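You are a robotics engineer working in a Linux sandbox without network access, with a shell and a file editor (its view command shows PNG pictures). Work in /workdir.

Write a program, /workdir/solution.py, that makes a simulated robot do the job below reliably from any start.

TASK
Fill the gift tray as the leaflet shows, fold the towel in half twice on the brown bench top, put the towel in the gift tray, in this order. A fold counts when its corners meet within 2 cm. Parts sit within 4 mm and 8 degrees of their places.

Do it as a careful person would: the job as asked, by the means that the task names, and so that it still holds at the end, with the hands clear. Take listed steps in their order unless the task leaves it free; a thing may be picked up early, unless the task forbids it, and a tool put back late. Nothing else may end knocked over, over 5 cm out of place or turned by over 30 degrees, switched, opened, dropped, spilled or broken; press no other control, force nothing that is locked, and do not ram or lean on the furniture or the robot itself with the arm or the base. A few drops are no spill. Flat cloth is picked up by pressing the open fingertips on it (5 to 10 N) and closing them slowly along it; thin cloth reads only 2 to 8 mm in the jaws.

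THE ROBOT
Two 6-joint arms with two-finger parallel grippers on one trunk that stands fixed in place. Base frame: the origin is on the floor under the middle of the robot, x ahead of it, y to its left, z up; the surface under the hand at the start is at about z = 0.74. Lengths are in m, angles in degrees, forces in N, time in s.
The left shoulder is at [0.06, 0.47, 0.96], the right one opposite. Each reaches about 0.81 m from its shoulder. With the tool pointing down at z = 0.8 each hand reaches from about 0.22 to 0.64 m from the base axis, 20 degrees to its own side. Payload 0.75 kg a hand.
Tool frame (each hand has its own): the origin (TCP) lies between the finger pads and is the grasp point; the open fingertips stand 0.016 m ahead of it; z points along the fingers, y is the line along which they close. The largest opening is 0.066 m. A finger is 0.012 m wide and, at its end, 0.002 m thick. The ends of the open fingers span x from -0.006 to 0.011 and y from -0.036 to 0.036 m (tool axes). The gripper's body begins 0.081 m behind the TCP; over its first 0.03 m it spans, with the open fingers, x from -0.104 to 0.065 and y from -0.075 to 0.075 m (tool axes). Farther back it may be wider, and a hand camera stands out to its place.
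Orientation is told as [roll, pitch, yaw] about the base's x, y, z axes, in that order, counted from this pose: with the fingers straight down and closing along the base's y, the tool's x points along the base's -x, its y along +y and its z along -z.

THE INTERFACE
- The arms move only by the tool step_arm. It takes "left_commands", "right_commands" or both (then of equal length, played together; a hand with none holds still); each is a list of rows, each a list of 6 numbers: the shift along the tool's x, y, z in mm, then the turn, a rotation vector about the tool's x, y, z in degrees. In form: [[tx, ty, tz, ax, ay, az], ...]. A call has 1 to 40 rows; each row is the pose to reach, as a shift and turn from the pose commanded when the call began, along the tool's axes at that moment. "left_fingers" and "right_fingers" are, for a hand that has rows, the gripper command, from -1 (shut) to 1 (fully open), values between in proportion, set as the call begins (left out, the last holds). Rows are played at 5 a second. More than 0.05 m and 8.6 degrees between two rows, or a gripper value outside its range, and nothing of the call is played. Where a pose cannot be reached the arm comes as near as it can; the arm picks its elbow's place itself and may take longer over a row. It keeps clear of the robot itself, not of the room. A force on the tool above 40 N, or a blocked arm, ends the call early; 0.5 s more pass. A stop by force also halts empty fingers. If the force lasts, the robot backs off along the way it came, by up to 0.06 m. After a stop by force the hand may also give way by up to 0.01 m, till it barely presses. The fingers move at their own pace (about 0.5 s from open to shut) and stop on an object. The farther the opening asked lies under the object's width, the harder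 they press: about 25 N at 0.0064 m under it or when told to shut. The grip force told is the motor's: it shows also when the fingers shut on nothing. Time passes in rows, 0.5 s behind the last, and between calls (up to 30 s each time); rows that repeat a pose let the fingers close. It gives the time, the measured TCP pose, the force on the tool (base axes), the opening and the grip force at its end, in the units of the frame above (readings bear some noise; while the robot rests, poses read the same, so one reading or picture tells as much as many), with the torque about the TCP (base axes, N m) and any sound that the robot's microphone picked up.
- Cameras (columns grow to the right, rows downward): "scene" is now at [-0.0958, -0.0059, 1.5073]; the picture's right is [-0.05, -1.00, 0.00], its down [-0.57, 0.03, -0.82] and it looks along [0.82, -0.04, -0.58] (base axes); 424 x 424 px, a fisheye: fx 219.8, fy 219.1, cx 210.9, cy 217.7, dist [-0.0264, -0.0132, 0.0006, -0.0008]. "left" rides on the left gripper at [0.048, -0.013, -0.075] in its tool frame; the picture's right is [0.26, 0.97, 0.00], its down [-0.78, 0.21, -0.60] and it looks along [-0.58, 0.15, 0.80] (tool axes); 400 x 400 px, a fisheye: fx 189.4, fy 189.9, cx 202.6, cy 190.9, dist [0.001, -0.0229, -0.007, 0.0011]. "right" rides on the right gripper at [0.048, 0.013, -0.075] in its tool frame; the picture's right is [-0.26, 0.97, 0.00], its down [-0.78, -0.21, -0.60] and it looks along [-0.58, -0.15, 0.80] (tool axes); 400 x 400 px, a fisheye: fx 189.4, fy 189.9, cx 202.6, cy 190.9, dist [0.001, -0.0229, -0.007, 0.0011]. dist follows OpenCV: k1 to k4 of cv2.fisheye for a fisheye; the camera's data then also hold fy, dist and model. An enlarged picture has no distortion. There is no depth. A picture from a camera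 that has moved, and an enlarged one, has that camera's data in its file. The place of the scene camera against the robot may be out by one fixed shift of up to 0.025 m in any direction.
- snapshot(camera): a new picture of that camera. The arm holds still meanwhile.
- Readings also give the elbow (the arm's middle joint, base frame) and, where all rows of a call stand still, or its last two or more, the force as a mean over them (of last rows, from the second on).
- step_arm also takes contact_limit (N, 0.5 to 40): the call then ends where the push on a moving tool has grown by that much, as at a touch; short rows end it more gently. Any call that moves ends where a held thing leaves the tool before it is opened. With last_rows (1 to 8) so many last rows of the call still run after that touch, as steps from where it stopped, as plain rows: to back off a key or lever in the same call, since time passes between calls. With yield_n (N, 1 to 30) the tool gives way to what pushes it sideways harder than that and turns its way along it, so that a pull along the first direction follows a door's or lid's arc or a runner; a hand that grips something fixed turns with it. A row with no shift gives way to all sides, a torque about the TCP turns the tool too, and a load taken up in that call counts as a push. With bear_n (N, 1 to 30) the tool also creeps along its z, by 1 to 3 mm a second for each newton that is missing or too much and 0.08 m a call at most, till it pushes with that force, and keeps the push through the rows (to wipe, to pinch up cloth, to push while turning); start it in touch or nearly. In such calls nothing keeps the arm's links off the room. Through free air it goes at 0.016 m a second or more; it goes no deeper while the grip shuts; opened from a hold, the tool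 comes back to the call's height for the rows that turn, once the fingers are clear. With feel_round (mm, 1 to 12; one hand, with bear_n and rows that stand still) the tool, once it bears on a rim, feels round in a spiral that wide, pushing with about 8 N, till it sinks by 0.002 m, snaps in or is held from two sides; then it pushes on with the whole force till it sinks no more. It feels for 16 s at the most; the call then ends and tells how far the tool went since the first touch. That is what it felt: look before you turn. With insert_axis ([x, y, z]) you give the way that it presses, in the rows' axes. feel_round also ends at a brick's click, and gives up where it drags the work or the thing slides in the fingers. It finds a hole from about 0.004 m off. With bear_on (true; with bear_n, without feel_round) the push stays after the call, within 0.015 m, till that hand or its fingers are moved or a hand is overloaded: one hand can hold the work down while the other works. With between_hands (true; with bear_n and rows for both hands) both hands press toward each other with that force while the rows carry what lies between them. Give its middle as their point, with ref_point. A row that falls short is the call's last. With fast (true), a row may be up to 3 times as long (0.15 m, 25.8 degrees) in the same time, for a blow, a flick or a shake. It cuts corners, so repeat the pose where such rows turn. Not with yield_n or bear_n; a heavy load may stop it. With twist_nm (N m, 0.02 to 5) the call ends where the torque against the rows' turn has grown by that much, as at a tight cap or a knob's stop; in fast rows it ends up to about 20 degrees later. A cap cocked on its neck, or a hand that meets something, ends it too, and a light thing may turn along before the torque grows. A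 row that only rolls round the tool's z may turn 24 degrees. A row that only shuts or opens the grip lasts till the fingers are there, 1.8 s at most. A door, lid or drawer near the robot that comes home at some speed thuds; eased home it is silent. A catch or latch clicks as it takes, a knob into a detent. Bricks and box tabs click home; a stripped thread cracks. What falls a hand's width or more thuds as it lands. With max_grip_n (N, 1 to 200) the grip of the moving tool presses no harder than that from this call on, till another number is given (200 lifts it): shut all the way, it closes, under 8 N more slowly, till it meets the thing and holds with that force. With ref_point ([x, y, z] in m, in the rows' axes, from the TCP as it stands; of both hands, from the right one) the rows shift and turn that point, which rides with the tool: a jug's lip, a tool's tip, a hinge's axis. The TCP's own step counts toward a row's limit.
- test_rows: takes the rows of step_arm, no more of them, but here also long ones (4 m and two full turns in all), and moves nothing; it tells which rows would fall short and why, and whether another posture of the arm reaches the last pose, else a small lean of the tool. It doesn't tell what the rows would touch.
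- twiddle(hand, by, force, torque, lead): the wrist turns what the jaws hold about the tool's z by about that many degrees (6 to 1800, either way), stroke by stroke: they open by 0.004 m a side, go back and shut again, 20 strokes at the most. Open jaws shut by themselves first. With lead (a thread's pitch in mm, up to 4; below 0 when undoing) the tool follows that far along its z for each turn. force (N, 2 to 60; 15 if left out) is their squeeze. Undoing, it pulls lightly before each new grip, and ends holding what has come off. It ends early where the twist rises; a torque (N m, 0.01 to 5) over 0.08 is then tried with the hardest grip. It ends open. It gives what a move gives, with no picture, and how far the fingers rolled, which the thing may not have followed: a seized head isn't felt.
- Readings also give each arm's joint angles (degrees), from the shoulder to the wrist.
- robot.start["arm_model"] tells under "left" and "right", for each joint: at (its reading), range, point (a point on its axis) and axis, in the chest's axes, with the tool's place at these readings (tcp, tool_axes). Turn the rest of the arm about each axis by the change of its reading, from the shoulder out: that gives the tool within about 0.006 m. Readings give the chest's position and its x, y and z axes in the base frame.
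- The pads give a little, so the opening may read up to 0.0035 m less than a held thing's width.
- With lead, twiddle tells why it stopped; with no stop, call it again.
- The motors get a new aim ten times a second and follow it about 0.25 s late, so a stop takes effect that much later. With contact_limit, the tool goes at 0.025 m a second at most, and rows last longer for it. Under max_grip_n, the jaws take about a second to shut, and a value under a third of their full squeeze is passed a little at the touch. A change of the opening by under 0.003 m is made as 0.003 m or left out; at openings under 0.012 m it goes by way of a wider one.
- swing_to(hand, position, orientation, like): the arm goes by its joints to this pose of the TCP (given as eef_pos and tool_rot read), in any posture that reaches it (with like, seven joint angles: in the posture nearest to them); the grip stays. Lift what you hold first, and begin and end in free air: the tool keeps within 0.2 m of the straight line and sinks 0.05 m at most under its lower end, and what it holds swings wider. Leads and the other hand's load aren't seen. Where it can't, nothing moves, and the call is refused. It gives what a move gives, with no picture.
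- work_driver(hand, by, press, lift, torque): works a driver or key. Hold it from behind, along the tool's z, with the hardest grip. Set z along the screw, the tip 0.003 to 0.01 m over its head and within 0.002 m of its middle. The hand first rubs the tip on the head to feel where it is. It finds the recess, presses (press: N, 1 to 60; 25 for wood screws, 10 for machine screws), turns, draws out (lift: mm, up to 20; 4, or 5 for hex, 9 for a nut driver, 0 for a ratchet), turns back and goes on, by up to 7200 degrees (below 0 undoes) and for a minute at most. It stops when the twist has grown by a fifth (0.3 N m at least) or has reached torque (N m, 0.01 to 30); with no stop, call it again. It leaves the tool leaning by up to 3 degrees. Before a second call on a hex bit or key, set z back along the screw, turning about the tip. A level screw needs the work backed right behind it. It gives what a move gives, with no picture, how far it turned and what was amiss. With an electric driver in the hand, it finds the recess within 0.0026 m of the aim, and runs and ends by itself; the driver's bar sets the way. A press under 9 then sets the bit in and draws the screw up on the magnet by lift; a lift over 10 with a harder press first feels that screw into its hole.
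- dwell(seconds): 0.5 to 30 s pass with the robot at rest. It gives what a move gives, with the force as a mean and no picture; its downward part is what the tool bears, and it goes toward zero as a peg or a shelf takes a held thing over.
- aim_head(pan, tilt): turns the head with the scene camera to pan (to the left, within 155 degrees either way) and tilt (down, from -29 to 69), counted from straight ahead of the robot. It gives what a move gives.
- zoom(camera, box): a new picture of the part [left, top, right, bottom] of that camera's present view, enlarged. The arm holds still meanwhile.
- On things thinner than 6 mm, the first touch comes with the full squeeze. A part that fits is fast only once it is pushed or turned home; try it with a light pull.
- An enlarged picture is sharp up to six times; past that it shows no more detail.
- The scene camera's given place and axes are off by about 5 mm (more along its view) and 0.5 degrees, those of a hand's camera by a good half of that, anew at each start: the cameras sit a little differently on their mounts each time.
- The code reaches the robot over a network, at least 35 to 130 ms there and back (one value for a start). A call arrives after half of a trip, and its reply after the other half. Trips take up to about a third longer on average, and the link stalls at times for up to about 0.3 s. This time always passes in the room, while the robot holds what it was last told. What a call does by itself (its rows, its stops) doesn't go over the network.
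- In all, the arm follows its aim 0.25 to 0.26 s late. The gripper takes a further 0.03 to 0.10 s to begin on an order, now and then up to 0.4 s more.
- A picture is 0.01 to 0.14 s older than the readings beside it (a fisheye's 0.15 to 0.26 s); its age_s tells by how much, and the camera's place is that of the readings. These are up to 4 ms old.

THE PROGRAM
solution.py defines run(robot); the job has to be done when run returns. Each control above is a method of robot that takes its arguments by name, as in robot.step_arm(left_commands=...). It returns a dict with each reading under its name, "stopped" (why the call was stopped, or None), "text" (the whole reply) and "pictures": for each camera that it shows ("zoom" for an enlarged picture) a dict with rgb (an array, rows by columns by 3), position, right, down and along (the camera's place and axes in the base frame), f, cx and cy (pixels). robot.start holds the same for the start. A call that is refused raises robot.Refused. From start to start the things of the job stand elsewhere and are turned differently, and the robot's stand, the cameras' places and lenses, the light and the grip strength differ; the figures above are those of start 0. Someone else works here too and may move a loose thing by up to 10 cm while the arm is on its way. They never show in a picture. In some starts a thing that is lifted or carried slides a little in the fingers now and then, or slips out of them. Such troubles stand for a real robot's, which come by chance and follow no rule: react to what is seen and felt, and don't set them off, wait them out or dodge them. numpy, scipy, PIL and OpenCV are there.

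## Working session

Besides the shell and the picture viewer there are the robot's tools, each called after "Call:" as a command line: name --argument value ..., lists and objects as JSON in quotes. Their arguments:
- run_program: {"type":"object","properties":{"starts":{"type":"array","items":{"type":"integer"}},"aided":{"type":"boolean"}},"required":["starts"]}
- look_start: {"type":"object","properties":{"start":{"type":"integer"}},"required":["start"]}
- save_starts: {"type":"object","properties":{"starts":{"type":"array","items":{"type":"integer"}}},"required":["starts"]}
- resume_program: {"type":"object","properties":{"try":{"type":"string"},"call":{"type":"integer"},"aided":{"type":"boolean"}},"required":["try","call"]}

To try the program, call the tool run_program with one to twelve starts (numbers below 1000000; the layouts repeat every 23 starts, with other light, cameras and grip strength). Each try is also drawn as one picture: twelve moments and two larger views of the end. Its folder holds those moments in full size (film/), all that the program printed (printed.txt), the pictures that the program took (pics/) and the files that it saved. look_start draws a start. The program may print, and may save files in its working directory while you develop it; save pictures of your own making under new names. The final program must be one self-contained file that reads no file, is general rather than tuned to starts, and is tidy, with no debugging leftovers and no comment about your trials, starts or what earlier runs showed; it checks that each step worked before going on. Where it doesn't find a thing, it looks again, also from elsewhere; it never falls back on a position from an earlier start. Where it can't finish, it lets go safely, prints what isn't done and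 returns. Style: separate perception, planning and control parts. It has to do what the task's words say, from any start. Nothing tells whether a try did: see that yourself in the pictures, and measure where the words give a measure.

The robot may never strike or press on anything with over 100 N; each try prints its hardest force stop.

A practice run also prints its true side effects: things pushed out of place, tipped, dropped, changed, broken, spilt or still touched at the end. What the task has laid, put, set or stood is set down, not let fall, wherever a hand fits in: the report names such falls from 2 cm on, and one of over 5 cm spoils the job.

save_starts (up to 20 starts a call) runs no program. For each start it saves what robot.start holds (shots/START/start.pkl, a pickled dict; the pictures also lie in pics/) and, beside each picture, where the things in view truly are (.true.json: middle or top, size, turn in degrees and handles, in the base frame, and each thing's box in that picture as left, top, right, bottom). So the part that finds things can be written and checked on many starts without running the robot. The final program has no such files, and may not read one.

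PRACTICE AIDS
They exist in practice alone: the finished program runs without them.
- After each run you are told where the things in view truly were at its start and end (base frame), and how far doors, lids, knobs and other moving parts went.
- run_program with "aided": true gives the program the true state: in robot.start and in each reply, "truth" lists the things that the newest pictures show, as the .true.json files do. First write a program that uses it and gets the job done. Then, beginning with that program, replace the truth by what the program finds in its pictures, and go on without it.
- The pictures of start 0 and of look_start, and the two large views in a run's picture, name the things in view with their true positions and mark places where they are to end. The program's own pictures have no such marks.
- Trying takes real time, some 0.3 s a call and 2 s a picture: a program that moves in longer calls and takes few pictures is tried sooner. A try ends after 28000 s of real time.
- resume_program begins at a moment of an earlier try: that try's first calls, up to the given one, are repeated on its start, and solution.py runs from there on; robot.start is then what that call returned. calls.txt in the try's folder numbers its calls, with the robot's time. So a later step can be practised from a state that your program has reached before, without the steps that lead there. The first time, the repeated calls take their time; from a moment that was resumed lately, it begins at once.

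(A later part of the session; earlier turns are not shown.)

```bash
cd /workdir && cat src/37_cloth.py src/60_control.py src/90_run.py src/99_dev.py
```

```text
# ======================================================================================
# Perception: the towel
# ======================================================================================

TOWEL_WIDTH = 0.252
SQUARE, PACKET = (0.246, 0.260), (0.252, 0.138)


@dataclass
class Line:
    """A straight stretch of an outline, with the cloth on its left."""
    point: np.ndarray
    way: np.ndarray

    @property
    def inward(self):
        return np.cross(UP, self.way)

    def crossing(self, other):
        return self.point + self.way * cross2(other.point - self.point, other.way) / cross2(self.way, other.way)


def fit_line(points, way):
    """The line through most of the points that runs roughly along `way`."""
    weights = np.ones(len(points))
    for softness in (0.006, 0.003, 0.002, 0.002):
        line = Line(weights @ points / weights.sum(), way)
        along, across = (points - line.point) @ way, (points - line.point) @ line.inward
        slope = (weights * along) @ across / ((weights * along) @ along + 1e-9)
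        way = unit(way + slope * line.inward)
        weights = 1.0 / (1.0 + ((across - slope * along) / softness) ** 2)
    return Line(line.point, way)


@dataclass
class Corner:
    """A corner of an outline, with the bearings along which the outline comes and goes."""
    point: np.ndarray
    coming: float
    going: float
    index: int

    @property
    def inward(self):
        return self.going + np.pi / 2 - wrap(self.going - self.coming) / 2

    @property
    def skew(self):
        return abs(wrap(self.going - self.coming - np.pi / 2))


@dataclass
class Hem:
    """A short edge of the towel from corner to corner, with the cloth on its left."""
    start: np.ndarray
    end: np.ndarray

    @property
    def middle(self):
        return (self.start + self.end) / 2

    @property
    def length(self):
        return float(np.linalg.norm(self.end - self.start))

    @property
    def facing(self):
        """The bearing from the edge into the cloth."""
        return wrap(bearing(self.end - self.start) + np.pi / 2)

    @property
    def site(self):
        return frame(self.middle, about_z(self.facing))


@dataclass
class Sheet:
    """The folded towel's corners, counter-clockwise from the left one of its short edges."""
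    corners: np.ndarray

    @property
    def yaw(self):
        return bearing(self.corners[2:].mean(0) - self.corners[:2].mean(0))

    @property
    def pose(self):
        return frame(self.corners.mean(0), about_z(self.yaw))

    @property
    def right_side(self):
        """The frame at the near right corner whose x points to the far right one."""
        return frame(self.corners[1], about_z(bearing(self.corners[2] - self.corners[1])))

    @property
    def sides(self):
        return np.linalg.norm(self.corners - np.roll(self.corners, -1, axis=0), axis=1)

    def moved_to(self, pose):
        return Sheet(apply(pose @ inverse(self.pose), self.corners))

    def fits(self, size):
        """Whether it is a rectangle of about this length and width."""
        diagonals = np.linalg.norm(self.corners[:2] - self.corners[2:], axis=1)
        return np.abs(self.sides - np.tile(size[::-1], 2)).max() < 0.022 and np.ptp(diagonals) < 0.03


class Outline:
    """The outline, counter-clockwise, of the towel's largest patch or of that `near` a point.

    It is taken to lie `height` over the bench, and is `sure` where nothing hides its outside.
    """

    CELL, STEP = 0.0015, 0.002
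    LOW, HIGH = np.array([0.10, -0.55]), np.array([0.95, 0.85])

    def __init__(self, view, height=0.004, near=None):
        xs, ys = (np.arange(low, high, self.CELL) for low, high in zip(self.LOW, self.HIGH))
        grid = np.stack(np.broadcast_arrays(xs, ys[:, None], BENCH_Z + height), -1).astype(np.float32)
        at = view.project(grid)
        seen = np.uint8(sample(view.open, at) > 0.99)
        cloth = np.uint8(sample(view.colour("blue"), at) > 0.3) * seen
        cloth = cv2.morphologyEx(cv2.morphologyEx(cloth, cv2.MORPH_OPEN, disc(1)), cv2.MORPH_CLOSE, disc(2))
        contours = cv2.findContours(cloth, cv2.RETR_EXTERNAL, cv2.CHAIN_APPROX_NONE)[0]
        contour = max((each for each in contours if cv2.contourArea(each) * self.CELL ** 2 > 0.0006),
                      key=cv2.contourArea if near is None else lambda each: cv2.pointPolygonTest(
                          each, ((near[:2] - self.LOW) / self.CELL).tolist(), True),
                      default=np.zeros((1, 1, 2), np.int32))
        self.area = cv2.contourArea(contour) * self.CELL ** 2
        shade = cv2.GaussianBlur(np.log(sample(view.rgb.sum(2), at) + 0.01), (0, 0), 2.0)
        self.relief = np.hypot(*np.gradient(shade)) / self.CELL
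        cells = contour[::-1 if cv2.contourArea(contour, True) < 0 else 1, 0].astype(float)
        cells = gaussian_filter1d(cells, 1.5, axis=0, mode="wrap")
        marks = np.r_[0.0, np.cumsum(np.linalg.norm(np.roll(cells, -1, axis=0) - cells, axis=1))]
        steps = np.arange(0.0, marks[-1] + 1e-9, self.STEP / self.CELL)
        cells = np.array([np.interp(steps, marks, np.r_[column, column[0]]) for column in cells.T]).T
        self.points = np.c_[self.LOW + cells * self.CELL, np.full(len(cells), BENCH_Z)]
        self.sure = sample(cv2.erode(seen, disc(3)), cells[None])[0] > 0

    def side(self, start, end, reach=0.015):
        """The line of the outline that runs near the way between two points, or None."""
        guess = Line((start + end) / 2, unit((end - start) * [1.0, 1.0, 0.0]))
        ways = unit(np.roll(self.points, -3, axis=0) - np.roll(self.points, 3, axis=0))
        offsets = self.points - guess.point
        near = (self.sure & (np.abs(offsets @ guess.way) < np.linalg.norm(end - start) / 2)
                & (np.abs(offsets @ guess.inward) < reach) & (ways @ guess.way > 0.85))
        return fit_line(self.points[near], guess.way) if near.sum() >= 6 else None

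    def corners(self, leg=0.03):
        """The corners that are about square."""
        count, span = len(self.points), int(leg / self.STEP)
        coming = self.points - np.roll(self.points, span, axis=0)
        going = np.roll(coming, -span, axis=0)
        turns = np.arctan2(cross2(coming, going), np.sum(coming * going, axis=1))
        peaks = (turns > 0.8) & (turns == maximum_filter1d(turns, 2 * span + 1, mode="wrap"))
        corners = []
        for index in np.flatnonzero(peaks):
            legs = [(index + sign * np.arange(3, span + 4)) % count for sign in (-1, 1)]
            if all(self.sure[each[:span * 2 // 3]].all() for each in legs):
                first, second = (fit_line(self.points[each[self.sure[each]]], unit(way[index]))
                                 for each, way in zip(legs, (coming, going)))
                corners.append(Corner(first.crossing(second), bearing(first.way),
                                      bearing(second.way), index))
        return [corner for corner in corners if corner.skew < 0.6
                and np.linalg.norm(corner.point - self.points[corner.index]) < 0.015]

    def stacked_corner(self, point, inward, doubt):
        """Where the sides of a square corner near a point meet, whatever steps its layers make; or None."""
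        coming, going = heading(inward + np.pi / 4), heading(inward - np.pi / 4)
        sides = [self.side(point + 0.08 * coming, point, doubt), self.side(point, point + 0.08 * going, doubt)]
        if any(side is None for side in sides) or cross2(sides[0].way, sides[1].way) < 0.9:
            return None
        return sides[0].crossing(sides[1])

    def roughness(self, points):
        """How steeply the cloth's shading changes at these points, which tells of creases."""
        return float(sample(self.relief, ((points[:, :2] - self.LOW) / self.CELL)[None]).mean())

    def hems(self, whole=True):
        """The stretches that may be a short edge with flat cloth behind it, the likeliest first.

        Each begins at a corner. Unless it is to be `whole`, the corner at its end may be tucked in.
        """
        found, corners = [], self.corners()
        for first in corners:
            ahead = np.roll(self.points, -first.index, axis=0)
            ends = [(each.point, (each.index - first.index) % len(ahead), 0.03 * each.skew) for each in corners]
            ends += [(point, 85, 0.04) for point in ahead[85:86] if not whole]
            for end, count, doubt in ends:
                hem = Hem(first.point, end)
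                if (0.19 if whole else 0.16) < hem.length < 0.28:
                    bulge = np.abs((ahead[:count] - hem.start) @ heading(hem.facing)).max()
                    rough = self.roughness(apply(hem.site, list(itertools.product(
                        np.linspace(0.02, 0.05, 7), np.linspace(-0.4, 0.4, 40) * hem.length, [0.0]))))
                    if bulge < 0.024 and rough < 10:
                        found.append((0.3 * abs(hem.length - TOWEL_WIDTH) + bulge + 0.03 * first.skew
                                      + doubt + 0.01 * rough, hem))
        return [hem for _, hem in sorted(found, key=lambda each: each[0])]

    def sheet(self, yaw):
        """The quadrangle that the outline makes, taken as turned about by `yaw`; or None."""
        box = cv2.boxPoints(cv2.minAreaRect(np.float32(self.points[:, :2])))
        box = np.c_[box, np.full(4, BENCH_Z)]
        box = np.roll(box, -np.argmin((box + np.roll(box, -1, axis=0)) @ heading(yaw)), axis=0)
        sides = [self.side(a + 0.1 * (b - a), b + 0.1 * (a - b), 0.03)
                 for a, b in zip(box, np.roll(box, -1, axis=0))]
        if any(side is None for side in sides):
            return None
        return Sheet(np.array([sides[index - 1].crossing(side) for index, side in enumerate(sides)]))


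# ======================================================================================
# Control: soft arms with friction
# ======================================================================================

class Setback(Exception):
    """A step did not work out."""


class Slip(Setback):
    """What a hand held has left it."""


class Defeat(Exception):
    """The job cannot be finished."""


def read_pose(readings, hand):
    turn = Rotation.from_euler("xyz", readings[f"{hand}_tool_rot"], degrees=True)
    return frame(readings[f"{hand}_eef_pos"], turn.as_matrix() @ TOOL_DOWN)


class Arms:
    """Moves the arms. Their commands run ahead by what gravity and friction will take back."""

    SLACK = np.radians([0.12, 0.72, 0.33, 0.14, 0.18, 0.12])
    MOST_BIAS = np.radians([0.4, 0.8, 0.7, 0.7, 0.7, 0.7])
    CALL_ROWS, LONGEST_STEP, WIDEST_TURN = 40, 0.047, np.radians(8.2)

    def __init__(self, robot, calibration):
        self.robot, self.calibration = robot, calibration
        self.readings = robot.start
        self.lead, self.bias = ({hand: np.zeros(6) for hand in HANDS} for _ in range(2))
        self.command = {hand: self.joints(hand) - self.sag(hand, self.joints(hand)) for hand in HANDS}
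        self.drag = 0.0

    def joints(self, hand):
        return CHAINS[hand].backward(read_pose(self.readings, hand))

    def tool(self, hand):
        return self.calibration.tool(hand, self.joints(hand))

    def opening(self, hand):
        return self.readings[f"{hand}_width"]

    def push(self, hand):
        """The upward force on the tool; the joints' friction shows in it too."""
        return self.readings[f"{hand}_force"][2]

    @staticmethod
    def sag(hand, joints):
        """How far the arm's own weight bends each joint."""
        chain = CHAINS[hand]
        elbow, wrist, tool = chain.links(joints)
        levers = (np.diff([chain.shoulder, elbow, wrist, apply(tool, [0.0, 0.0, -0.1])], axis=0)
                  @ heading(chain.sign * joints[0]))
        return np.radians([0.0, levers @ [2.4, 1.55, 0.8], levers @ [0.0, 1.75, 1.0], 0.0,
                           0.8 * levers[2], 0.0])

    def _learn(self, hand):
        """Splits how far the command leads an arm at rest into friction and a lasting bias."""
        joints = self.joints(hand)
        ahead = self.command[hand] + self.sag(hand, joints) - joints
        self.lead[hand] = np.clip(ahead - self.bias[hand], -self.SLACK, self.SLACK)
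        self.bias[hand] = np.clip(ahead - self.lead[hand], -self.MOST_BIAS, self.MOST_BIAS)

    def _aims(self, hand, path):
        aims, before = [], self.joints(hand)
        for joints in path:
            self.lead[hand] = np.clip(self.lead[hand] + 8 * (joints - before), -self.SLACK, self.SLACK)
            self.bias[hand] *= np.exp(-np.abs(joints - before).max() / 0.4)
            aims.append(joints - self.sag(hand, joints) + self.lead[hand] + self.bias[hand])
            before = joints
        return aims

    def swing(self, hand, pose):
        """Swings an arm to a pose in free air. From then on its command is known exactly."""
        joints = self.calibration.joints(hand, pose)
        aim = joints - self.sag(hand, joints)
        tool = CHAINS[hand].forward(aim)
        turn = Rotation.from_matrix(tool[:3, :3] @ TOOL_DOWN).as_euler("xyz", degrees=True)
        try:
            self.readings = self.robot.swing_to(hand=hand, position=tool[:3, 3].tolist(),
                                                orientation=turn.tolist(),
                                                like=list(self.readings[f"{hand}_joint angles"]))
        except self.robot.Refused:
            return
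        self.command[hand] = self.joints(hand) if self.readings["stopped"] else aim
        self._learn(hand)

    def _in_short_steps(self, aims):
        """The aims of each hand, with more put between where a step is too long."""
        ways = {hand: np.array([self.command[hand], *aims[hand]]) for hand in aims}
        steps = np.array([[difference(b, a) for a, b in itertools.pairwise(
            map(CHAINS[hand].forward, way))] for hand, way in ways.items()])
        counts = np.ceil(np.maximum(np.linalg.norm(steps[..., :3], axis=2) / self.LONGEST_STEP,
                                    np.linalg.norm(steps[..., 3:], axis=2) / self.WIDEST_TURN)
                         .max(0) + 1e-9).astype(int)
        return {hand: [a + (b - a) * share / count
                       for (a, b), count in zip(itertools.pairwise(way), counts)
                       for share in range(1, count + 1)] for hand, way in ways.items()}

    def _play(self, aims, openings, **options):
        aims = self._in_short_steps(aims)
        for hand, opening in openings.items():
            options[f"{hand}_fingers"] = float(np.clip(2 * opening / FULL_OPENING - 1, -1, 1))
        for at in range(0, len(next(iter(aims.values()))), self.CALL_ROWS):
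            for hand, way in aims.items():
                origin = inverse(CHAINS[hand].forward(self.command[hand]))
                rows = [origin @ CHAINS[hand].forward(aim) for aim in way[at:at + self.CALL_ROWS]]
                options[f"{hand}_commands"] = [
                    np.r_[1000 * row[:3, 3], np.degrees(rotation_vector(row[:3, :3]))].tolist()
                    for row in rows]
            try:
                self.readings = self.robot.step_arm(**options)
            except self.robot.Refused as refusal:
                raise Setback(f"a move was refused: {refusal}") from None
            trouble = self.readings["stopped"] or (
                "did not get there" if "out of reach" in self.readings["text"] else None)
            for hand, way in aims.items():
                self.command[hand] = (self.joints(hand) if trouble or "bear_n" in options
                                      else way[:at + self.CALL_ROWS][-1])
            if trouble:
                raise (Slip if "left the tool" in trouble else Setback)(f"the arm {trouble}")

    def follow(self, paths, openings=None, touching=False, **options):
        """Takes each hand along its rows of joint angles, at the same time, and lets it settle."""
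        swift = any(np.abs(path[-1] - [self.joints(hand), *path][-4:][0]).max() > 0.05
                    for hand, path in paths.items())
        length = max(map(len, paths.values())) + (3 if swift else 1)
        self._play({hand: self._aims(hand, [*path, *path[-1:] * (length - len(path))])
                    for hand, path in paths.items()}, openings or {}, **options)
        if not touching:
            for hand in paths:
                self._learn(hand)

    def trace(self, paths, openings=None, touching=False, **options):
        """Takes each hand along its rows of tool poses, at the same time."""
        self.follow({hand: [self.calibration.joints(hand, pose) for pose in path]
                     for hand, path in paths.items()}, openings, touching, **options)

    def press(self, hand, opening, force, pose=None, **options):
        """Bears down on what lies under the tool and sets its opening; it may slide to a pose.

        The command then lies beyond the tool by an unknown way, so the rows are plain steps.
        """
        rows = [] if pose is None else [self.calibration.joints(hand, each)
                                        for each in pose_line(self.tool(hand), pose, 0.005)]
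        rows = rows or [self.command[hand]]
        self._play({hand: rows + rows[-1:] * max(4, 7 - len(rows))}, {hand: opening}, bear_n=force,
                   insert_axis=(self.tool(hand)[:3, :3].T @ -UP).tolist(), **options)

    def line(self, hand, pose, step=ROW_STEP, touching=False):
        self.trace({hand: pose_line(self.tool(hand), pose, step)}, touching=touching)

    def miss(self, hand, pose):
        """How far the tool is from a pose, a turn counting by its effect 5 cm away."""
        return float(np.linalg.norm(difference(pose, self.tool(hand)) * np.repeat([1.0, 0.05], 3)))

    def sink(self, hand, pose, heights, tolerance=0.0):
        """Lowers the tool toward a pose by slow steps, till it is within `tolerance` of above it.

        Steps that keep going down turn few joints back, so friction spoils them least.
        """
        self.drag = 0.0
        for height in heights:
            goal = shifted(pose, height * UP)
            self.line(hand, goal, max(0.002, 0.2 * self.miss(hand, goal)))
            self.drag = max(self.drag, self.push(hand))
            note("  sink", height, 1000 * difference(self.tool(hand), goal))
            if np.linalg.norm((goal - self.tool(hand))[:2, 3]) < tolerance:
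                break

    def feel_down(self, hand, pose, heights):
        """Goes on from `sink` by short steps till something bears the tool; returns its height."""
        for height in heights:
            self.line(hand, shifted(pose, height * UP), 0.003, touching=True)
            reached = (self.tool(hand) - pose)[2, 3]
            note("  feel", height, 1000 * difference(self.tool(hand), pose), self.push(hand), self.drag)
            if self.push(hand) > self.drag + 4.5 or reached > height + 0.006:
                break
        return reached

    def settle(self):
        """Lets the arms come to rest; a picture shows them as they were a moment before."""
        self.readings = self.robot.dwell(seconds=0.5)

    def grip(self, openings, rows=3, **options):
        """Sets the openings of the hands while the arms stand still."""
        self._play({hand: [self.command[hand]] * rows for hand in openings}, openings, **options)


def run(robot):
    place = Workplace(robot)
    filling, folding = Filling(place), Folding(place)
    try:
        persist(place.survey, lambda: place.back_off(*HANDS), 2)
        check_all(place)
        filling.run()
        folding.run()
    except Defeat as defeat:
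        print(f"Giving up: {defeat}.")
        for step in (filling.put_down, folding.recover, lambda: place.park(*HANDS)):
            with contextlib.suppress(Setback):
                step()
    undone = filling.undone() + folding.undone()
    print(f"Not done: {'; '.join(undone)}." if undone else "The gift tray is filled, with the folded towel in it.")


# ---- development only ----
import pickle, traceback, time, zlib
np.set_printoptions(precision=1, suppress=True, linewidth=170)
DEV = {"log": [], "t": 0.0, "truth": {}}


def note(*a):
    print("[%d %.0fs]" % (len(DEV["log"]) - 1, DEV["t"]), *[round(float(x), 4) if isinstance(x, (float, np.floating)) else x for x in a], file=DEV.setdefault("file", None) or DEV.__setitem__("file", open("notes.txt", "w")) or DEV["file"], flush=True)


def print(*a, _print=print, **k):
    _print(*a, **k)
    if "file" not in k:
        note(*a)


def true_of(thing):
    t = DEV["truth"].get(getattr(thing, "name", "gift tray"))
    if t is None:
        return None
    return frame(np.array(t["centre"]) - thing.middle, about_z(np.radians(t["yaw"]))), t.get("tilt")


def check(thing, pose):
    t = true_of(thing)
    if t:
        note("   truth-est", getattr(thing, "name", "tray"), (apply(t[0], thing.middle) - apply(pose, thing.middle)) * 1000,
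             "" if getattr(thing, "round", False) else round(np.degrees(wrap(yaw_of(t[0]) - yaw_of(pose), np.pi)), 1), "tilt", t[1])


def check_seat(part):
    t, tr = true_of(part), true_of(TRAY)
    if t and tr:
        d = inverse(tr[0] @ TRAY.seat(part)) @ t[0]
        note("   true in seat", part.name, d[:3, 3] * 1000, "" if part.round else round(np.degrees(wrap(yaw_of(d), np.pi)), 1), "tilt", t[1])


def check_towel():
    t = DEV["truth"].get("towel")
    if t:
        note("   towel", (np.array(t["own_corners"]) * 1000 - [0, 0, 740]).round().astype(int).tolist())


def check_folds():
    t = DEV["truth"].get("towel")
    if t:
        c = np.array(t["own_corners"])[:, :2] * 1000
        note("   GAPS 14 23 | 12 34 13 24", [round(np.linalg.norm(c[a] - c[b])) for a, b in ((0, 3), (1, 2), (0, 1), (2, 3), (0, 2), (1, 3))], "open", t.get("lies_open"), "top", t.get("top_z"))


def stat(f, tag, yaw):
    f.eyes.close_up("scene", f.eyes.around(TRAY, 0.05) if tag in ("land3", "end") else box_corners((0.24, -0.15, 0.74), (0.66, 0.3, 0.8)))
    t = DEV["truth"].get("towel")
    if t:
        c = np.array(t["own_corners"]) - [0, 0, BENCH_Z]
        if "order" not in DEV and tag in ("land1", "square", "packet"):
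            local = c @ about_z(yaw)
            if tag == "packet":
                DEV["order"] = list(np.argsort(c[:, 2])[[3, 0, 1, 2]])
            else:
                left, right = np.argsort(-local[:, 1]).reshape(2, 2)
                left, right = left[np.argsort(c[left, 2])], right[np.argsort(c[right, 2])]
                DEV["order"] = [left[0], right[0], right[1], left[1]]
        c = c[DEV.get("order", [0, 1, 2, 3])]
        mm = lambda v: (np.asarray(v) @ about_z(yaw) * 1000).round().astype(int).tolist()
        o = c[1] * [1, 1, 0]
        note("STAT", tag, round(np.degrees(yaw)), "c2", (c[1] * 1000).round().astype(int).tolist(), "c1", mm(c[0] - o), "c3", mm(c[2] - o), "c4", mm(c[3] - o), "tips", [mm(f.hands.tips(h) - o - BENCH_Z * UP) for h in HANDS if f.hands.tips(h)[2] < 0.95], [f.arms.opening(h) for h in HANDS],
             "gaps", [round(1000 * np.linalg.norm((c[a] - c[b])[:2])) for a, b in ((0, 3), (1, 2), (0, 1), (2, 3), (0, 2), (1, 3))])


def check_all(place):
    for k, v in place.calibration.errors.items():
        note("calib", k, np.r_[np.degrees(v[:6]), v[6:12] * 1000, np.degrees(v[12:])] if len(v) > 6 else v * 1000)
    for thing, pose in place.room.poses.items():
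        if thing is not LEAFLET:
            check(thing, pose)


class Logged:
    def __init__(self, robot):
        self.robot, self.start, self.Refused = robot, robot.start, robot.Refused
        self.keep("start", {}, robot.start)

    def keep(self, name, kw, r):
        DEV["t"] = r.get("time_s", DEV["t"])
        for t in r.get("truth") or []:
            if "centre" in t:
                DEV["truth"][t["name"]] = t
        r = dict(r)
        r["pictures"] = {c: {**p, "rgb": cv2.imencode(".png", np.asarray(p["rgb"]))[1]} for c, p in r.get("pictures", {}).items()}
        if DEV.get("place"):
            r["errors"] = {k: v.copy() for k, v in DEV["place"].calibration.errors.items()}
            r["command"] = {k: v.copy() for k, v in DEV["place"].arms.command.items()}
            r["extra"] = copy.deepcopy(DEV.get("extra"))
            r["room"] = {getattr(k, "name", "tray"): v.copy() for k, v in DEV["place"].room.poses.items()}
        DEV["log"].append((name, kw, r))

    def __getattr__(self, name):
        def call(**kw):
            r = getattr(self.robot, name)(**kw)
            self.keep(name, copy.deepcopy(kw), r)
            return r
        return call


_init = Workplace.__init__


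def _logged_init(self, robot):
    _init(self, robot)
    DEV["place"] = self


Workplace.__init__ = _logged_init
_run = run


def resumed(robot):
    state = RESUME[min(RESUME, key=lambda k: abs(k[0] - robot.start["time_s"]) + 1000 * np.abs(np.subtract(k[1], robot.start["left_eef_pos"])).sum())]
    DEV["log"][0][2]["base"] = state
    robot.start = {**robot.start, "pictures": {c: robot.snapshot(camera=c)["pictures"][c] for c in ("scene", *HANDS)}}
    place = Workplace(robot)
    place.calibration.mounts, place.calibration.errors = state["mounts"], state["errors"]
    named = {"tray": TRAY, **{p.name: p for p in (*PARTS, LEAFLET)}}
    place.room.poses = {named[k]: v for k, v in state["room"].items() if k in named}
    place.eyes.balances = dict(state["balances"])
    place.room.seated = [p for p in PARTS if p in place.room.poses and np.linalg.norm(difference(place.room.poses[p], place.room.poses[TRAY] @ TRAY.seat(p))[:3]) < 0.015]
    if state.get("command"):
        place.arms.command = dict(state["command"])
        for hand in HANDS:
            place.arms._learn(hand)
    DEV["extra"] = state.get("extra") or {}
    place.room.bench_edge = spot_bench_edge(place.eyes.glance("scene"))
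    return place


def run(robot):
    t0 = time.time()
    try:
        if robot.start["time_s"] > 1:
            experiment(resumed(Logged(robot)))
        else:
            _run(Logged(robot))
    except Exception:
        print(" | ".join(l.strip()[20:] if "File" in l else l for l in traceback.format_exc().splitlines() if "File" in l or not l.startswith(" "))[-300:])
    finally:
        note("real", time.time() - t0, "cpu", time.process_time())
        pickle.dump(DEV["log"], open("log.pkl", "wb"))
```

```bash
cd /workdir && cat src/65_looking.py exp/w4.py && cat tools/ed.py tools/b.sh tools/s.sh tools/sums.py
```

```text
# ======================================================================================
# Control: using the cameras
# ======================================================================================

class Eyes:
    """Takes pictures and keeps the room up to date with what they show."""

    def __init__(self, robot, arms, room):
        self.robot, self.arms, self.room = robot, arms, room
        self.calibration = room.calibration
        self.lenses, self.balances = dict(robot.start["pictures"]), {}

    def _view(self, camera, picture):
        view = View(picture, self.calibration.camera(camera, reported_pose(picture)),
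                    self.balances.get(camera))
        pieces = []
        for hand in HANDS:
            joints, opening = self.arms.joints(hand), self.arms.opening(hand)
            tool = self.calibration.tool(hand, joints)
            if camera == hand:
                pieces += [apply(tool, piece) for piece in finger_pieces(opening)]
            else:
                pieces += arm_pieces(hand, CHAINS[hand].backward(tool), opening)
        return view.without(pieces, 0.008 if camera == "scene" else 0.025)

    def glance(self, camera):
        """The camera's whole view, with the robot masked out."""
        if camera in HANDS:
            self.arms.settle()
        picture = self.lenses[camera] = self.robot.snapshot(camera=camera)["pictures"][camera]
        view = self._view(camera, picture)
        self.balances.setdefault(camera, view.balance)
        return view

    def close_up(self, camera, points):
        """An enlarged view that holds these points."""
        pose = (self.calibration.camera(camera, reported_pose(self.lenses[camera]))
                if camera == "scene" else self.arms.tool(camera) @ self.calibration.mount(camera))
        wide = View(self.lenses[camera], pose)
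        at = wide.project(points)
        half = np.clip(np.ptp(at, axis=0).max() / 2 + 3, wide.size[0] / 12, wide.size[0] / 3.5)
        middle = np.clip((at.min(0) + at.max(0)) / 2, half, wide.size - half - 1)
        box = np.round(np.r_[middle - half, middle + half]).astype(int).tolist()
        return self._view(camera, self.robot.zoom(camera=camera, box=box)["pictures"]["zoom"])

    def past_parts(self, view, target=None, beyond=None):
        """The view without the parts, or without those that may hide the point `beyond`."""
        limit = np.inf if beyond is None else np.linalg.norm((beyond - view.eye)[:2])
        return view.without([piece for part in PARTS if part is not target and part in self.room.poses
                             and np.linalg.norm((self.room.poses[part][:3, 3] - view.eye)[:2]) < limit
                             for piece in placed(part, self.room.poses[part])], 0.004)

    def around(self, thing, margin):
        """Points that bound a thing and a margin round it."""
        corners = apply(self.room.poses[thing], thing.bounds)
        return np.vstack([corners + margin * way for way in circle(4)])

    def bench_spots(self, spacing):
        """Spots on the bench, outside the tray and in front of the leaflet."""
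        spots = np.array(list(itertools.product(np.arange(self.room.bench_edge, 0.86, spacing),
                                                np.arange(-0.68, 0.55, spacing), [BENCH_Z])))
        keep = np.any(np.abs(apply(inverse(self.room.poses[TRAY]), spots)[:, :2])
                      > TRAY.HALF + 0.005, axis=1)
        if LEAFLET in self.room.poses:
            keep &= LEAFLET.distance(apply(inverse(self.room.poses[LEAFLET]), spots)) > 0.008
        return spots[keep]

    def free_spots(self):
        """Spots where the scene camera sees bare bench all round."""
        view, spots = self.glance("scene"), self.bench_spots(0.02)
        ring = np.vstack([radius * circle(12) for radius in (0.02, 0.04, 0.055)])
        bare = sample(view.colour("brown") * view.open, view.project(spots[:, None] + ring))
        spots = spots[(bare.min(1) > 0.15) & (spots[:, 1] > -0.5)
                      & (spots[:, 0] > self.room.bench_edge + 0.055)]
        return spots[[self.room.thing_gap(spot + 0.02 * UP[None]) > 0.045 for spot in spots]]

    def tray_guesses(self):
        """Where the tray may be: as it was, shifted, or shifted and turned."""
        known = self.room.poses.get(TRAY)
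        if known is not None:
            yield known
            yield spot_tray(self.glance("scene"), yaw_of(known) + np.array([-0.3, 0.0, 0.3]))
        for offset in (0, 15, 30):
            yield spot_tray(self.glance("scene"), np.radians(np.arange(offset, 360, 45)))

    def find_tray(self):
        """Looks for the tray with the scene camera. Returns the close view and its free fit."""
        known = self.room.poses.get(TRAY)
        for guess in self.tray_guesses():
            if guess is not None:
                self.room.put_tray(guess)
                view = self.past_parts(self.close_up("scene", self.around(TRAY, 0.02)))
                fit = sight_tray([view], guess, 0.015, 0.015)
                note("find tray", fit and (fit.matched, fit.expected, fit.values * 1000))
                if fit is not None:
                    self.room.put_tray(fit_pose([view], TRAY, standing_at(levelled(fit.pose)),
                                                [0.01, 0.01, 0.03]).pose)
                    return view, fit
        if known is not None:
            self.room.put_tray(known)
        raise Setback("the gift tray is not to be seen")

    def follow_tray(self, view):
        """The tray's pose as a view shows it near its known place, or None."""
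        known = self.room.poses[TRAY]
        fit = fit_pose([self.past_parts(view)], TRAY, lambda v: nudged(known, v),
                       [0.006, 0.006, 0.002, 0.005, 0.005, 0.02], reaches=(8, 5, 3, 2.5, 2.5))
        note("tray", fit.matched, fit.expected, 1000 * fit.values)
        if fit.expected < 15:
            return known
        if fit.support < (0.5 if fit.expected > 60 else 0.7):
            return None
        self.room.put_tray(levelled(fit.pose))
        return fit.pose

    def find_parts(self, view, parts, spots):
        """Looks for parts that stand at any of the spots. Returns those that it does not find."""
        for part in parts:
            self.room.poses.pop(part, None)
        missing, seen = list(parts), view
        while missing:
            fits = {part: fit for part in missing if (fit := spot_standing(seen, part, spots))}
            if not fits:
                break
            best = max(fit.support for fit in fits.values())
            for part, fit in fits.items():
                if fit.support >= min(best, 0.7):
                    note("found", part.name, fit.matched, fit.expected, fit.pose[:2, 3] * 1000)
                    self.room.poses[part] = fit.pose
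                    missing.remove(part)
            seen = self.past_parts(view)
        return missing

    def follow_part(self, view, part):
        """The pose, as a hand's camera sees it, of a part that stands near its known place; or None."""
        known = self.room.poses[part]
        view = self.past_parts(view, part, known[:3, 3])
        spread = np.array([0.005, 0.005, 0.003, 0.008, 0.008, 1e-6 if part.round else 0.08])

        def place(v):
            return nudged(known, v)

        fit = max((fit_pose([view], NearPart(part), place, spread, start, (8, 5, 4, 3, 2.5, 2.5))
                   for start in (None, search_pose(view, part, place, spread))),
                  key=lambda each: each.matched)
        note("follow", part.name, fit.matched, fit.expected, 1000 * fit.values)
        if fit.support < 0.5 or fit.matched < 25 or not shows_colour(view, part, fit.pose):
            return None
        self.room.poses[part] = levelled(fit.pose)
        return fit.pose

    def held_pose(self, view, hand, part, expected, measured):
        """The pose of a held part in the tool's frame, or None.

        An `expected` pose that was `measured` stands unless the part has clearly slid.
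        """
        tool, model = view.pose @ inverse(self.calibration.mount(hand)), NearPart(part)
        spread = np.array([0.002, 0.0015, 0.0015, 0.012, 0.012, 1e-6 if part.round else 0.04, 0.0])
        spread = spread * (0.2 if measured else 1.0) + [0, 0, 0, 0, 0, 0, 0.005]

        def place(v):
            return shifted(tool @ frame(v[:3], rotation(v[3:6])) @ expected, -v[6] * UP)

        fits = [fit_pose([view], model, place, spread, [0, 0, 0, 0, 0, 0, slide], (5, 4, 3, 2.5, 2.5))
                for slide in (0.0, 0.005, 0.01, 0.016, 0.022, 0.028)[:4 if measured else 6]]
        best = max(fits, key=lambda fit: fit.support - 8 * abs(fit.values[6]))
        if measured and abs(best.values[6]) < 0.0015:
            best.pose = tool @ expected
        note("held", part.name, [(f.matched, f.expected) for f in fits], 1000 * best.values)
        return inverse(tool) @ best.pose if best.support > 0.35 and best.matched > 20 else None

    def is_seated(self, view, part):
        """Whether the view shows the part in its pocket; None if too little of it is in sight."""
        seat = self.room.poses[TRAY] @ TRAY.seat(part)
        fit = fit_pose([self.past_parts(view, part, seat[:3, 3])], UpperPart(part),
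                       lambda v: nudged(seat, v), [0.002, 0.002, 0.003, 0.03, 0.03, 0.03])
        note("seated", part.name, fit.matched, fit.expected, 1000 * fit.values)
        if fit.expected < 25:
            return None
        return fit.support > 0.45 and fit.values[2] < 0.007


def tamp(f, entry, x, y0, y1, h):
    yaw = entry.tail - TRAILING
    o = frame(entry.goal, about_z(yaw)) @ frame(-GRIP_INSET)
    keys = [{"right": Hold(apply(o, p), yaw + SCOOPING - np.pi / 2)} for p in (
        (x, y0 + 0.005, 0.07), (x, y0 + 0.005, 0.04), (x, y0, h), (x, y1, h), (x, y1 - 0.004, 0.04), (x, y1 - 0.004, 0.09))]
    f.hands.stroke(keys)
    note("==== tamp", x, y0, y1, h)
    stat(f, "end", yaw)
    t = np.array(DEV["truth"]["towel"]["own_corners"])[DEV.get("order", [0, 1, 2, 3])]
    note("==== in bay", (apply(inverse(o), t) * 1000).round().astype(int).tolist())


def experiment(place):
    f = Folding(place)
    r, l = f.hands.tips("right"), f.hands.tips("left")
    yaw = bearing(l - r) - np.radians(1.5)
    key = {"right": Hold(r, yaw - np.radians(40), np.radians(30)), "left": Hold(l, yaw + np.radians(40))}
    near = r * [1, 1, 0] + BENCH_Z * UP - about_z(yaw) @ [0.028, 0.042, 0]
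    square = Sheet(np.array([near, near, near + 0.25 * heading(yaw), near]))
    f.hands.let_go({"right": key["right"]})
    f.hands.stroke(stroke_holds(square))
    f.hands.let_go({"left": key["left"]})
    f.folds, f.yaw = 2, yaw
    place.park(*HANDS)
    sheet = f.outline(height=0.014).sheet(yaw)
    stat(f, "packet", sheet.yaw)
    f.deliver(sheet)
    entry = plan_entry(place.room)
    stat(f, "end", f.yaw)
    for args in V:
        tamp(f, entry, *args)
def sub(path, old, new, count=1):
    path='/workdir/src/'+path
    s=open(path).read()
    assert s.count(old)>=1, (path, old)
    open(path,'w').write(s.replace(old,new,count))
def span(path, a, b, new):
    path='/workdir/src/'+path
    s=open(path).read(); i=s.index(a); j=s.index(b,i) if b else len(s)
    open(path,'w').write(s[:i]+new+s[j:])
# b.sh NNN [pattern] -> key notes of a batch
cd /workdir; for r in runs/$1_*; do echo "== $r"; grep "${2:-Setback\|Defeat\|line \|STAT square\|STAT packet\|STAT end\|Not done}" $r/notes.txt | sed 's/array//g; s/np.float64//g; s/ tips \[\] \[[0-9., ]*\]//; s/, /,/g; s/.*| line [0-9]*,in run | //' | cut -c1-${3:-200}; done
# s.sh [run] : compact STAT notes
r=${1:-$(ls /workdir/runs | tail -1)}; echo $r
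grep -E "${2:-STAT|====|pinched|etback|Traceback}" /workdir/runs/$r/notes.txt | sed -E 's/^\[([0-9]+) [0-9]+s\]/\1/; s/array//g; s/ +/ /g; s/, /,/g; s/\(\[[^]]*\]\),\(\[/[/; s/STAT //' | cut -c1-160
import re,glob,sys,numpy as np
for d in sorted(glob.glob('/workdir/runs/0[6-9]*')+glob.glob('/workdir/runs/1*')):
    if len(sys.argv)>1 and not any(a in d.split('/')[-1][:3] for a in sys.argv[1:]): continue
    try: L=open(d+'/notes.txt').read()
    except: continue
    S={}
    for m in re.finditer(r'STAT (\w+) \S+ c2 \[(.*?)\] c1 \[(.*?)\] c3 \[(.*?)\] c4 \[(.*?)\] tips (.*?) \[(0\.\d+), (0\.\d+)\]',L):
        if m[1]=='packet' and 'packet' in S: continue
        S[m[1]]=[np.array(eval(m[i])) for i in (3,4,5)]+[float(m[8])]
    if 'packet' not in S or 'square' not in S: continue
    q=S['square']; out=f"{d.split('/')[-1]:12} sq w{q[0][1]} c4in {q[0][1]-q[2][1]:3} c3out {-q[1][1]:3} slack {q[0][1]-q[2][1]+q[1][1]:3} | op {S.get('nipped',[0]*4)[3]*1000:.1f} {S.get('land2',[0]*4)[3]*1000:.1f}"
    for k in ('packet','end'):
        if k in S:
            c1,c3,c4,_=S[k]; P=np.array([[0,0],c1[:2],c3[:2],c4[:2]]); g=np.linalg.norm(P[:,None]-P,axis=2).max()
            out+=f" | {k[0]} a{-c3[1]:3} b{c1[1]-c4[1]:3} S{-c3[1]+c1[1]-c4[1]:3} c1y{c1[1]:3} z{c1[2]:2} max{g:3.0f}"
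    print(out)
```

```bash
cd /workdir && ls runs/082* | head -30; ls; python3 tools/sums.py 082 084 092; cat src/50_planning.py | sed -n 1,140p
```

```text
runs/082_start0:
calls.txt
film
film.png
log.pkl
notes.txt
pics
printed.txt
solution.py

runs/082_start12:
calls.txt
film
film.png
log.pkl
notes.txt
pics
printed.txt
solution.py

runs/082_start17:
calls.txt
film
film.png
log.pkl
notes.txt
pics
printed.txt
solution.py

build.sh
exp
notes.txt
pics
runs
shots
solution.py
src
src_bak_ctx10
src_bak_ctx11
src_bak_ctx12
src_bak_ctx7
src_bak_ctx8
src_bak_ctx9
start0
tools
view
082_start0   sq w256 c4in  15 c3out   6 slack   9 | op 4.6 4.3 | p a  8 b  8 S 16 c1y  3 z23 max 12 | e a 12 b 11 S 23 c1y  2 z27 max 16
082_start12  sq w256 c4in  14 c3out   6 slack   8 | op 4.6 4.3 | p a  7 b 13 S 20 c1y  9 z25 max 19 | e a 14 b 15 S 29 c1y  0 z27 max 17
082_start17  sq w258 c4in  15 c3out   7 slack   8 | op 6.5 4.1 | p a  8 b  4 S 12 c1y  3 z23 max 15 | e a 10 b  7 S 17 c1y  0 z30 max 12
082_start19  sq w257 c4in  18 c3out  11 slack   7 | op 3.6 2.7 | p a 10 b168 S178 c1y164 z 3 max179 | e a 32 b158 S190 c1y123 z34 max190
082_start2   sq w257 c4in  22 c3out  14 slack   8 | op 6.1 5.8 | p a 14 b  1 S 15 c1y  7 z24 max 24 | e a 20 b -1 S 19 c1y  2 z27 max 28
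082_start21  sq w256 c4in  22 c3out  11 slack  11 | op 4.4 4.3 | p a 11 b -5 S  6 c1y -4 z25 max 16 | e a 21 b -3 S 18 c1y-15 z26 max 22
082_start3   sq w257 c4in   9 c3out   3 slack   6 | op 6.5 6.5 | p a  3 b 12 S 15 c1y  8 z26 max 17 | e a  8 b 13 S 21 c1y  5 z30 max 19
082_start5   sq w256 c4in   8 c3out   3 slack   5 | op 6.4 6.2 | p a  4 b 11 S 15 c1y  9 z26 max 17 | e a 10 b 13 S 23 c1y  4 z31 max 17
082_start7   sq w256 c4in  17 c3out  13 slack   4 | op 4.7 4.7 | p a 11 b -2 S  9 c1y -3 z29 max 17 | e a 21 b 16 S 37 c1y-10 z27 max 27
084_start29  sq w252 c4in   0 c3out  -1 slack   1 | op 5.1 4.5 | p a -1 b 15 S 14 c1y 19 z29 max 24
084_start32  sq w256 c4in   2 c3out  -6 slack   8 | op 6.3 4.2 | p a -5 b 21 S 16 c1y 22 z22 max 23 | e a -1 b 22 S 21 c1y 20 z26 max 22
084_start33  sq w256 c4in  11 c3out   4 slack   7 | op 6.2 5.8 | p a  5 b 28 S 33 c1y 18 z35 max 33 | e a  6 b 22 S 28 c1y 12 z37 max 28
084_start37  sq w257 c4in  11 c3out   0 slack  11 | op 6.2 5.5 | p a  4 b 13 S 17 c1y 12 z23 max 16 | e a 63 b 31 S 94 c1y-29 z20 max184
084_start38  sq w256 c4in   6 c3out  -3 slack   9 | op 5.4 4.4 | p a  1 b 16 S 17 c1y 19 z31 max 29 | e a  4 b 15 S 19 c1y 16 z31 max 27
084_start39  sq w257 c4in  18 c3out   8 slack  10 | op 6.5 5.1 | p a  9 b  2 S 11 c1y  8 z24 max 18
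084_start42  sq w256 c4in   9 c3out   2 slack   7 | op 6.6 5.1 | p a  3 b 19 S 22 c1y 13 z36 max 24 | e a 10 b 15 S 25 c1y  5 z33 max 20
084_start43  sq w255 c4in  11 c3out   1 slack  10 | op 6.5 6.3 | p a  1 b 17 S 18 c1y 15 z36 max 20 | e a  6 b 13 S 19 c1y  8 z33 max 14
092_start47  sq w258 c4in  14 c3out   7 slack   7 | op 5.6 4.8 | p a  8 b 33 S 41 c1y 25 z19 max 35 | e a 14 b 28 S 42 c1y 19 z23 max 34
092_start48  sq w256 c4in  19 c3out   9 slack  10 | op 6.5 6.1 | p a 10 b 12 S 22 c1y -6 z30 max 18 | e a 20 b 20 S 40 c1y  2 z34 max 22
092_start50  sq w243 c4in  -1 c3out   9 slack -10 | op 5.9 5.5 | p a  2 b 25 S 27 c1y -5 z27 max 31 | e a  3 b 30 S 33 c1y  2 z30 max 31
092_start52  sq w257 c4in  20 c3out   8 slack  12 | op 6.4 6.0 | p a 11 b 13 S 24 c1y  2 z25 max 14 | e a 17 b 22 S 39 c1y  8 z31 max 26
092_start54  sq w257 c4in  15 c3out   4 slack  11 | op 7.8 4.5 | p a  3 b 14 S 17 c1y  8 z20 max 16 | e a  9 b 19 S 28 c1y  9 z24 max 19
092_start57  sq w255 c4in  11 c3out   8 slack   3 | op 6.3 6.0 | p a  9 b 17 S 26 c1y  3 z30 max 19 | e a 13 b 21 S 34 c1y  6 z33 max 21
092_start58  sq w258 c4in  18 c3out  10 slack   8 | op 7.4 6.9 | p a 11 b  1 S 12 c1y -5 z31 max 16
092_start60  sq w256 c4in  12 c3out   5 slack   7 | op 8.1 4.6 | p a  7 b 27 S 34 c1y 12 z20 max 28 | e a 10 b 30 S 40 c1y 13 z25 max 31
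092_start62  sq w254 c4in   4 c3out   0 slack   4 | op 6.5 5.0 | p a  0 b 21 S 21 c1y  8 z20 max 25 | e a  8 b 18 S 26 c1y -4 z24 max 23
092_start68  sq w246 c4in  11 c3out  11 slack   0 | op 5.1 4.9 | p a 13 b  2 S 15 c1y -7 z21 max 13 | e a 21 b  7 S 28 c1y-10 z23 max 21


# ======================================================================================
# Planning: free space, grasps and paths
# ======================================================================================

GRIP_POINT = np.array([0.003, 0.0, 0.004])
AMPLE = 0.085
ROW_STEP, ROW_TURN = 0.03, np.radians(7.0)
PARKED = {hand: frame([0.28, 0.62 * SIDE[hand], 1.06], TOOL_DOWN) for hand in HANDS}


class Room:
    """What stands on the bench, and how far an arm stays from it."""

    def __init__(self, calibration):
        self.calibration = calibration
        self.poses, self.seated, self.bench_edge = {}, [], 0.2
        self.still_arm = []

    def put_tray(self, pose):
        """Puts the tray, with the parts that sit in it, at a pose."""
        self.poses.update({TRAY: pose, **{part: pose @ TRAY.seat(part) for part in self.seated}})

    def seat(self, part):
        self.seated.append(part)
        self.put_tray(self.poses[TRAY])

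    def changed(self, poses):
        """This room with some things moved, or gone where their pose is None."""
        room = copy.copy(self)
        room.poses = {thing: pose for thing, pose in {**self.poses, **poses}.items()
                      if pose is not None}
        return room

    def beside(self, hand, joints):
        """This room with one arm standing still in it. The arms may pass each other closely."""
        room = copy.copy(self)
        room.still_arm = [(KDTree(apply(CHAINS[hand].forward(joints), HAND_BODY)), -0.015),
                          (KDTree(forearm_points(hand, joints)), WRIST_RADIUS - 0.015)]
        return room

    def gap(self, points, without=()):
        """The least distance from the things, the bench, the robot and the next table."""
        x, y, z = points.T
        return min(self.thing_gap(points, without), z.min() - BENCH_Z,
                   np.maximum(x - 0.17, z - 0.80).min(), np.maximum(y + 0.72, z - 0.95).min(),
                   *(tree.query(points, distance_upper_bound=AMPLE + radius)[0].min() - radius
                     for tree, radius in self.still_arm))

    def thing_gap(self, points, without=()):
        """The least distance of the points from the things on the bench, AMPLE at the most."""
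        gap = AMPLE
        for thing, pose in self.poses.items():
            if thing in without:
                continue
            low, high = apply(pose, thing.bounds).min(0), apply(pose, thing.bounds).max(0)
            near = points[np.all((points > low - AMPLE) & (points < high + AMPLE), axis=1)]
            if len(near):
                gap = min(gap, thing.distance(apply(inverse(pose), near)).min())
        return float(gap)

    def reach(self, hand, tool):
        """How far the joints stay from their limits at this tool pose, in radians."""
        return CHAINS[hand].margin(self.calibration.joints(hand, tool))

    def arm_gap(self, hand, joints, shape, without=()):
        """The gap of an arm whose tool carries the points `shape`."""
        return min(self.gap(apply(self.calibration.tool(hand, joints), shape), without),
                   self.gap(forearm_points(hand, joints), without) - WRIST_RADIUS)


def eased(count):
    """Shares of a way for `count` rows that start and end gently."""
    share = np.arange(1, count + 1) / count
    return share - 0.6 * np.sin(2 * np.pi * share) / (2 * np.pi)


def joint_line(hand, start, end, step=ROW_STEP):
    """Rows of joint angles that sweep from one posture to another."""
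    poses = [CHAINS[hand].forward(start + share * (end - start)) for share in np.linspace(0, 1, 9)]
    moves = np.array([difference(b, a) for a, b in itertools.pairwise(poses)])
    count = 8 * 1.6 * max(np.linalg.norm(moves[:, :3], axis=1).max() / (1.4 * step),
                          np.linalg.norm(moves[:, 3:], axis=1).max() / ROW_TURN)
    return [start + share * (end - start) for share in eased(max(1, int(np.ceil(count))))]


def pose_line(start, end, step=ROW_STEP):
    """Tool poses along the straight line from one to another."""
    change = difference(end, start)
    count = 1.6 * max(np.linalg.norm(change[:3]) / (1.4 * step), np.linalg.norm(change[3:]) / ROW_TURN)
    return [nudged(start, share * change) for share in eased(max(1, int(np.ceil(count))))]


def plan_travel(room, hand, start, end, shape, without=()):
    """Rows of joint angles from one posture to another that keep clear of things, or None."""
    chain = CHAINS[hand]

    def raised(joints, lift, pull):
        pose = chain.forward(joints)
        inward = unit((chain.shoulder - pose[:3, 3]) * [1.0, 1.0, 0.0])
        return chain.limited(chain.backward(shifted(pose, lift * UP + pull * inward)))

    def gap(joints):
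        return room.arm_gap(hand, joints, shape, without)

    level = max(chain.forward(start)[2, 3], chain.forward(end)[2, 3])
    ends = gap(start), gap(end)
    best, best_lack = None, 0.008
    for lift, pull in ((None, 0.0), (0.0, 0.0), (0.04, 0.0), (0.08, 0.0), (0.08, 0.06),
                       (0.13, 0.03), (0.13, 0.12), (0.2, 0.1)):
        vias = [] if lift is None else [
            raised(joints, level + lift - chain.forward(joints)[2, 3], pull)
            for joints in (start, end)]
        rows = [row for a, b in itertools.pairwise([start, *vias, end])
                for row in joint_line(hand, a, b)]
        tips = np.array([chain.forward(row)[:3, 3] for row in rows])
        wanted = np.min([np.full(len(rows), 0.03)] + [
            least - 0.001 + 0.15 * np.linalg.norm(tips - chain.forward(joints)[:3, 3], axis=1)
            for least, joints in zip(ends, (start, end))], axis=0)
        lack = max(need - gap(row) for need, row in zip(wanted, rows))
        if lack <= 0:
            return rows
        if lack < best_lack:
            best, best_lack = rows, lack
    return best


def plan_tray_views(room, hand, tray):
    """Tool poses, as different as may be, from which a hand's camera sees the tray."""
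    middle = apply(tray, TRAY.middle)
    toward = bearing(middle - CHAINS[hand].shoulder)
    mount = room.calibration.mount(hand)
    sight = unit([-0.35, 0.08 * SIDE[hand], 0.93])
    wishes = ((0, 0, 0), (0, 5, 85), (0, 5, -85), (40, 30, -30), (-40, 30, 30), (0, 35, 0))
    if hand == "left":
        wishes = ((0, 30, 0), (0, 45, 60), (0, 45, -60), (-25, 20, 10))
    poses = []
    for swing, tilt, spin in np.radians(wishes):
        for distance, lean in itertools.product((0.27, 0.32, 0.38, 0.45, 0.53), (0.0, 0.2, 0.4)):
```

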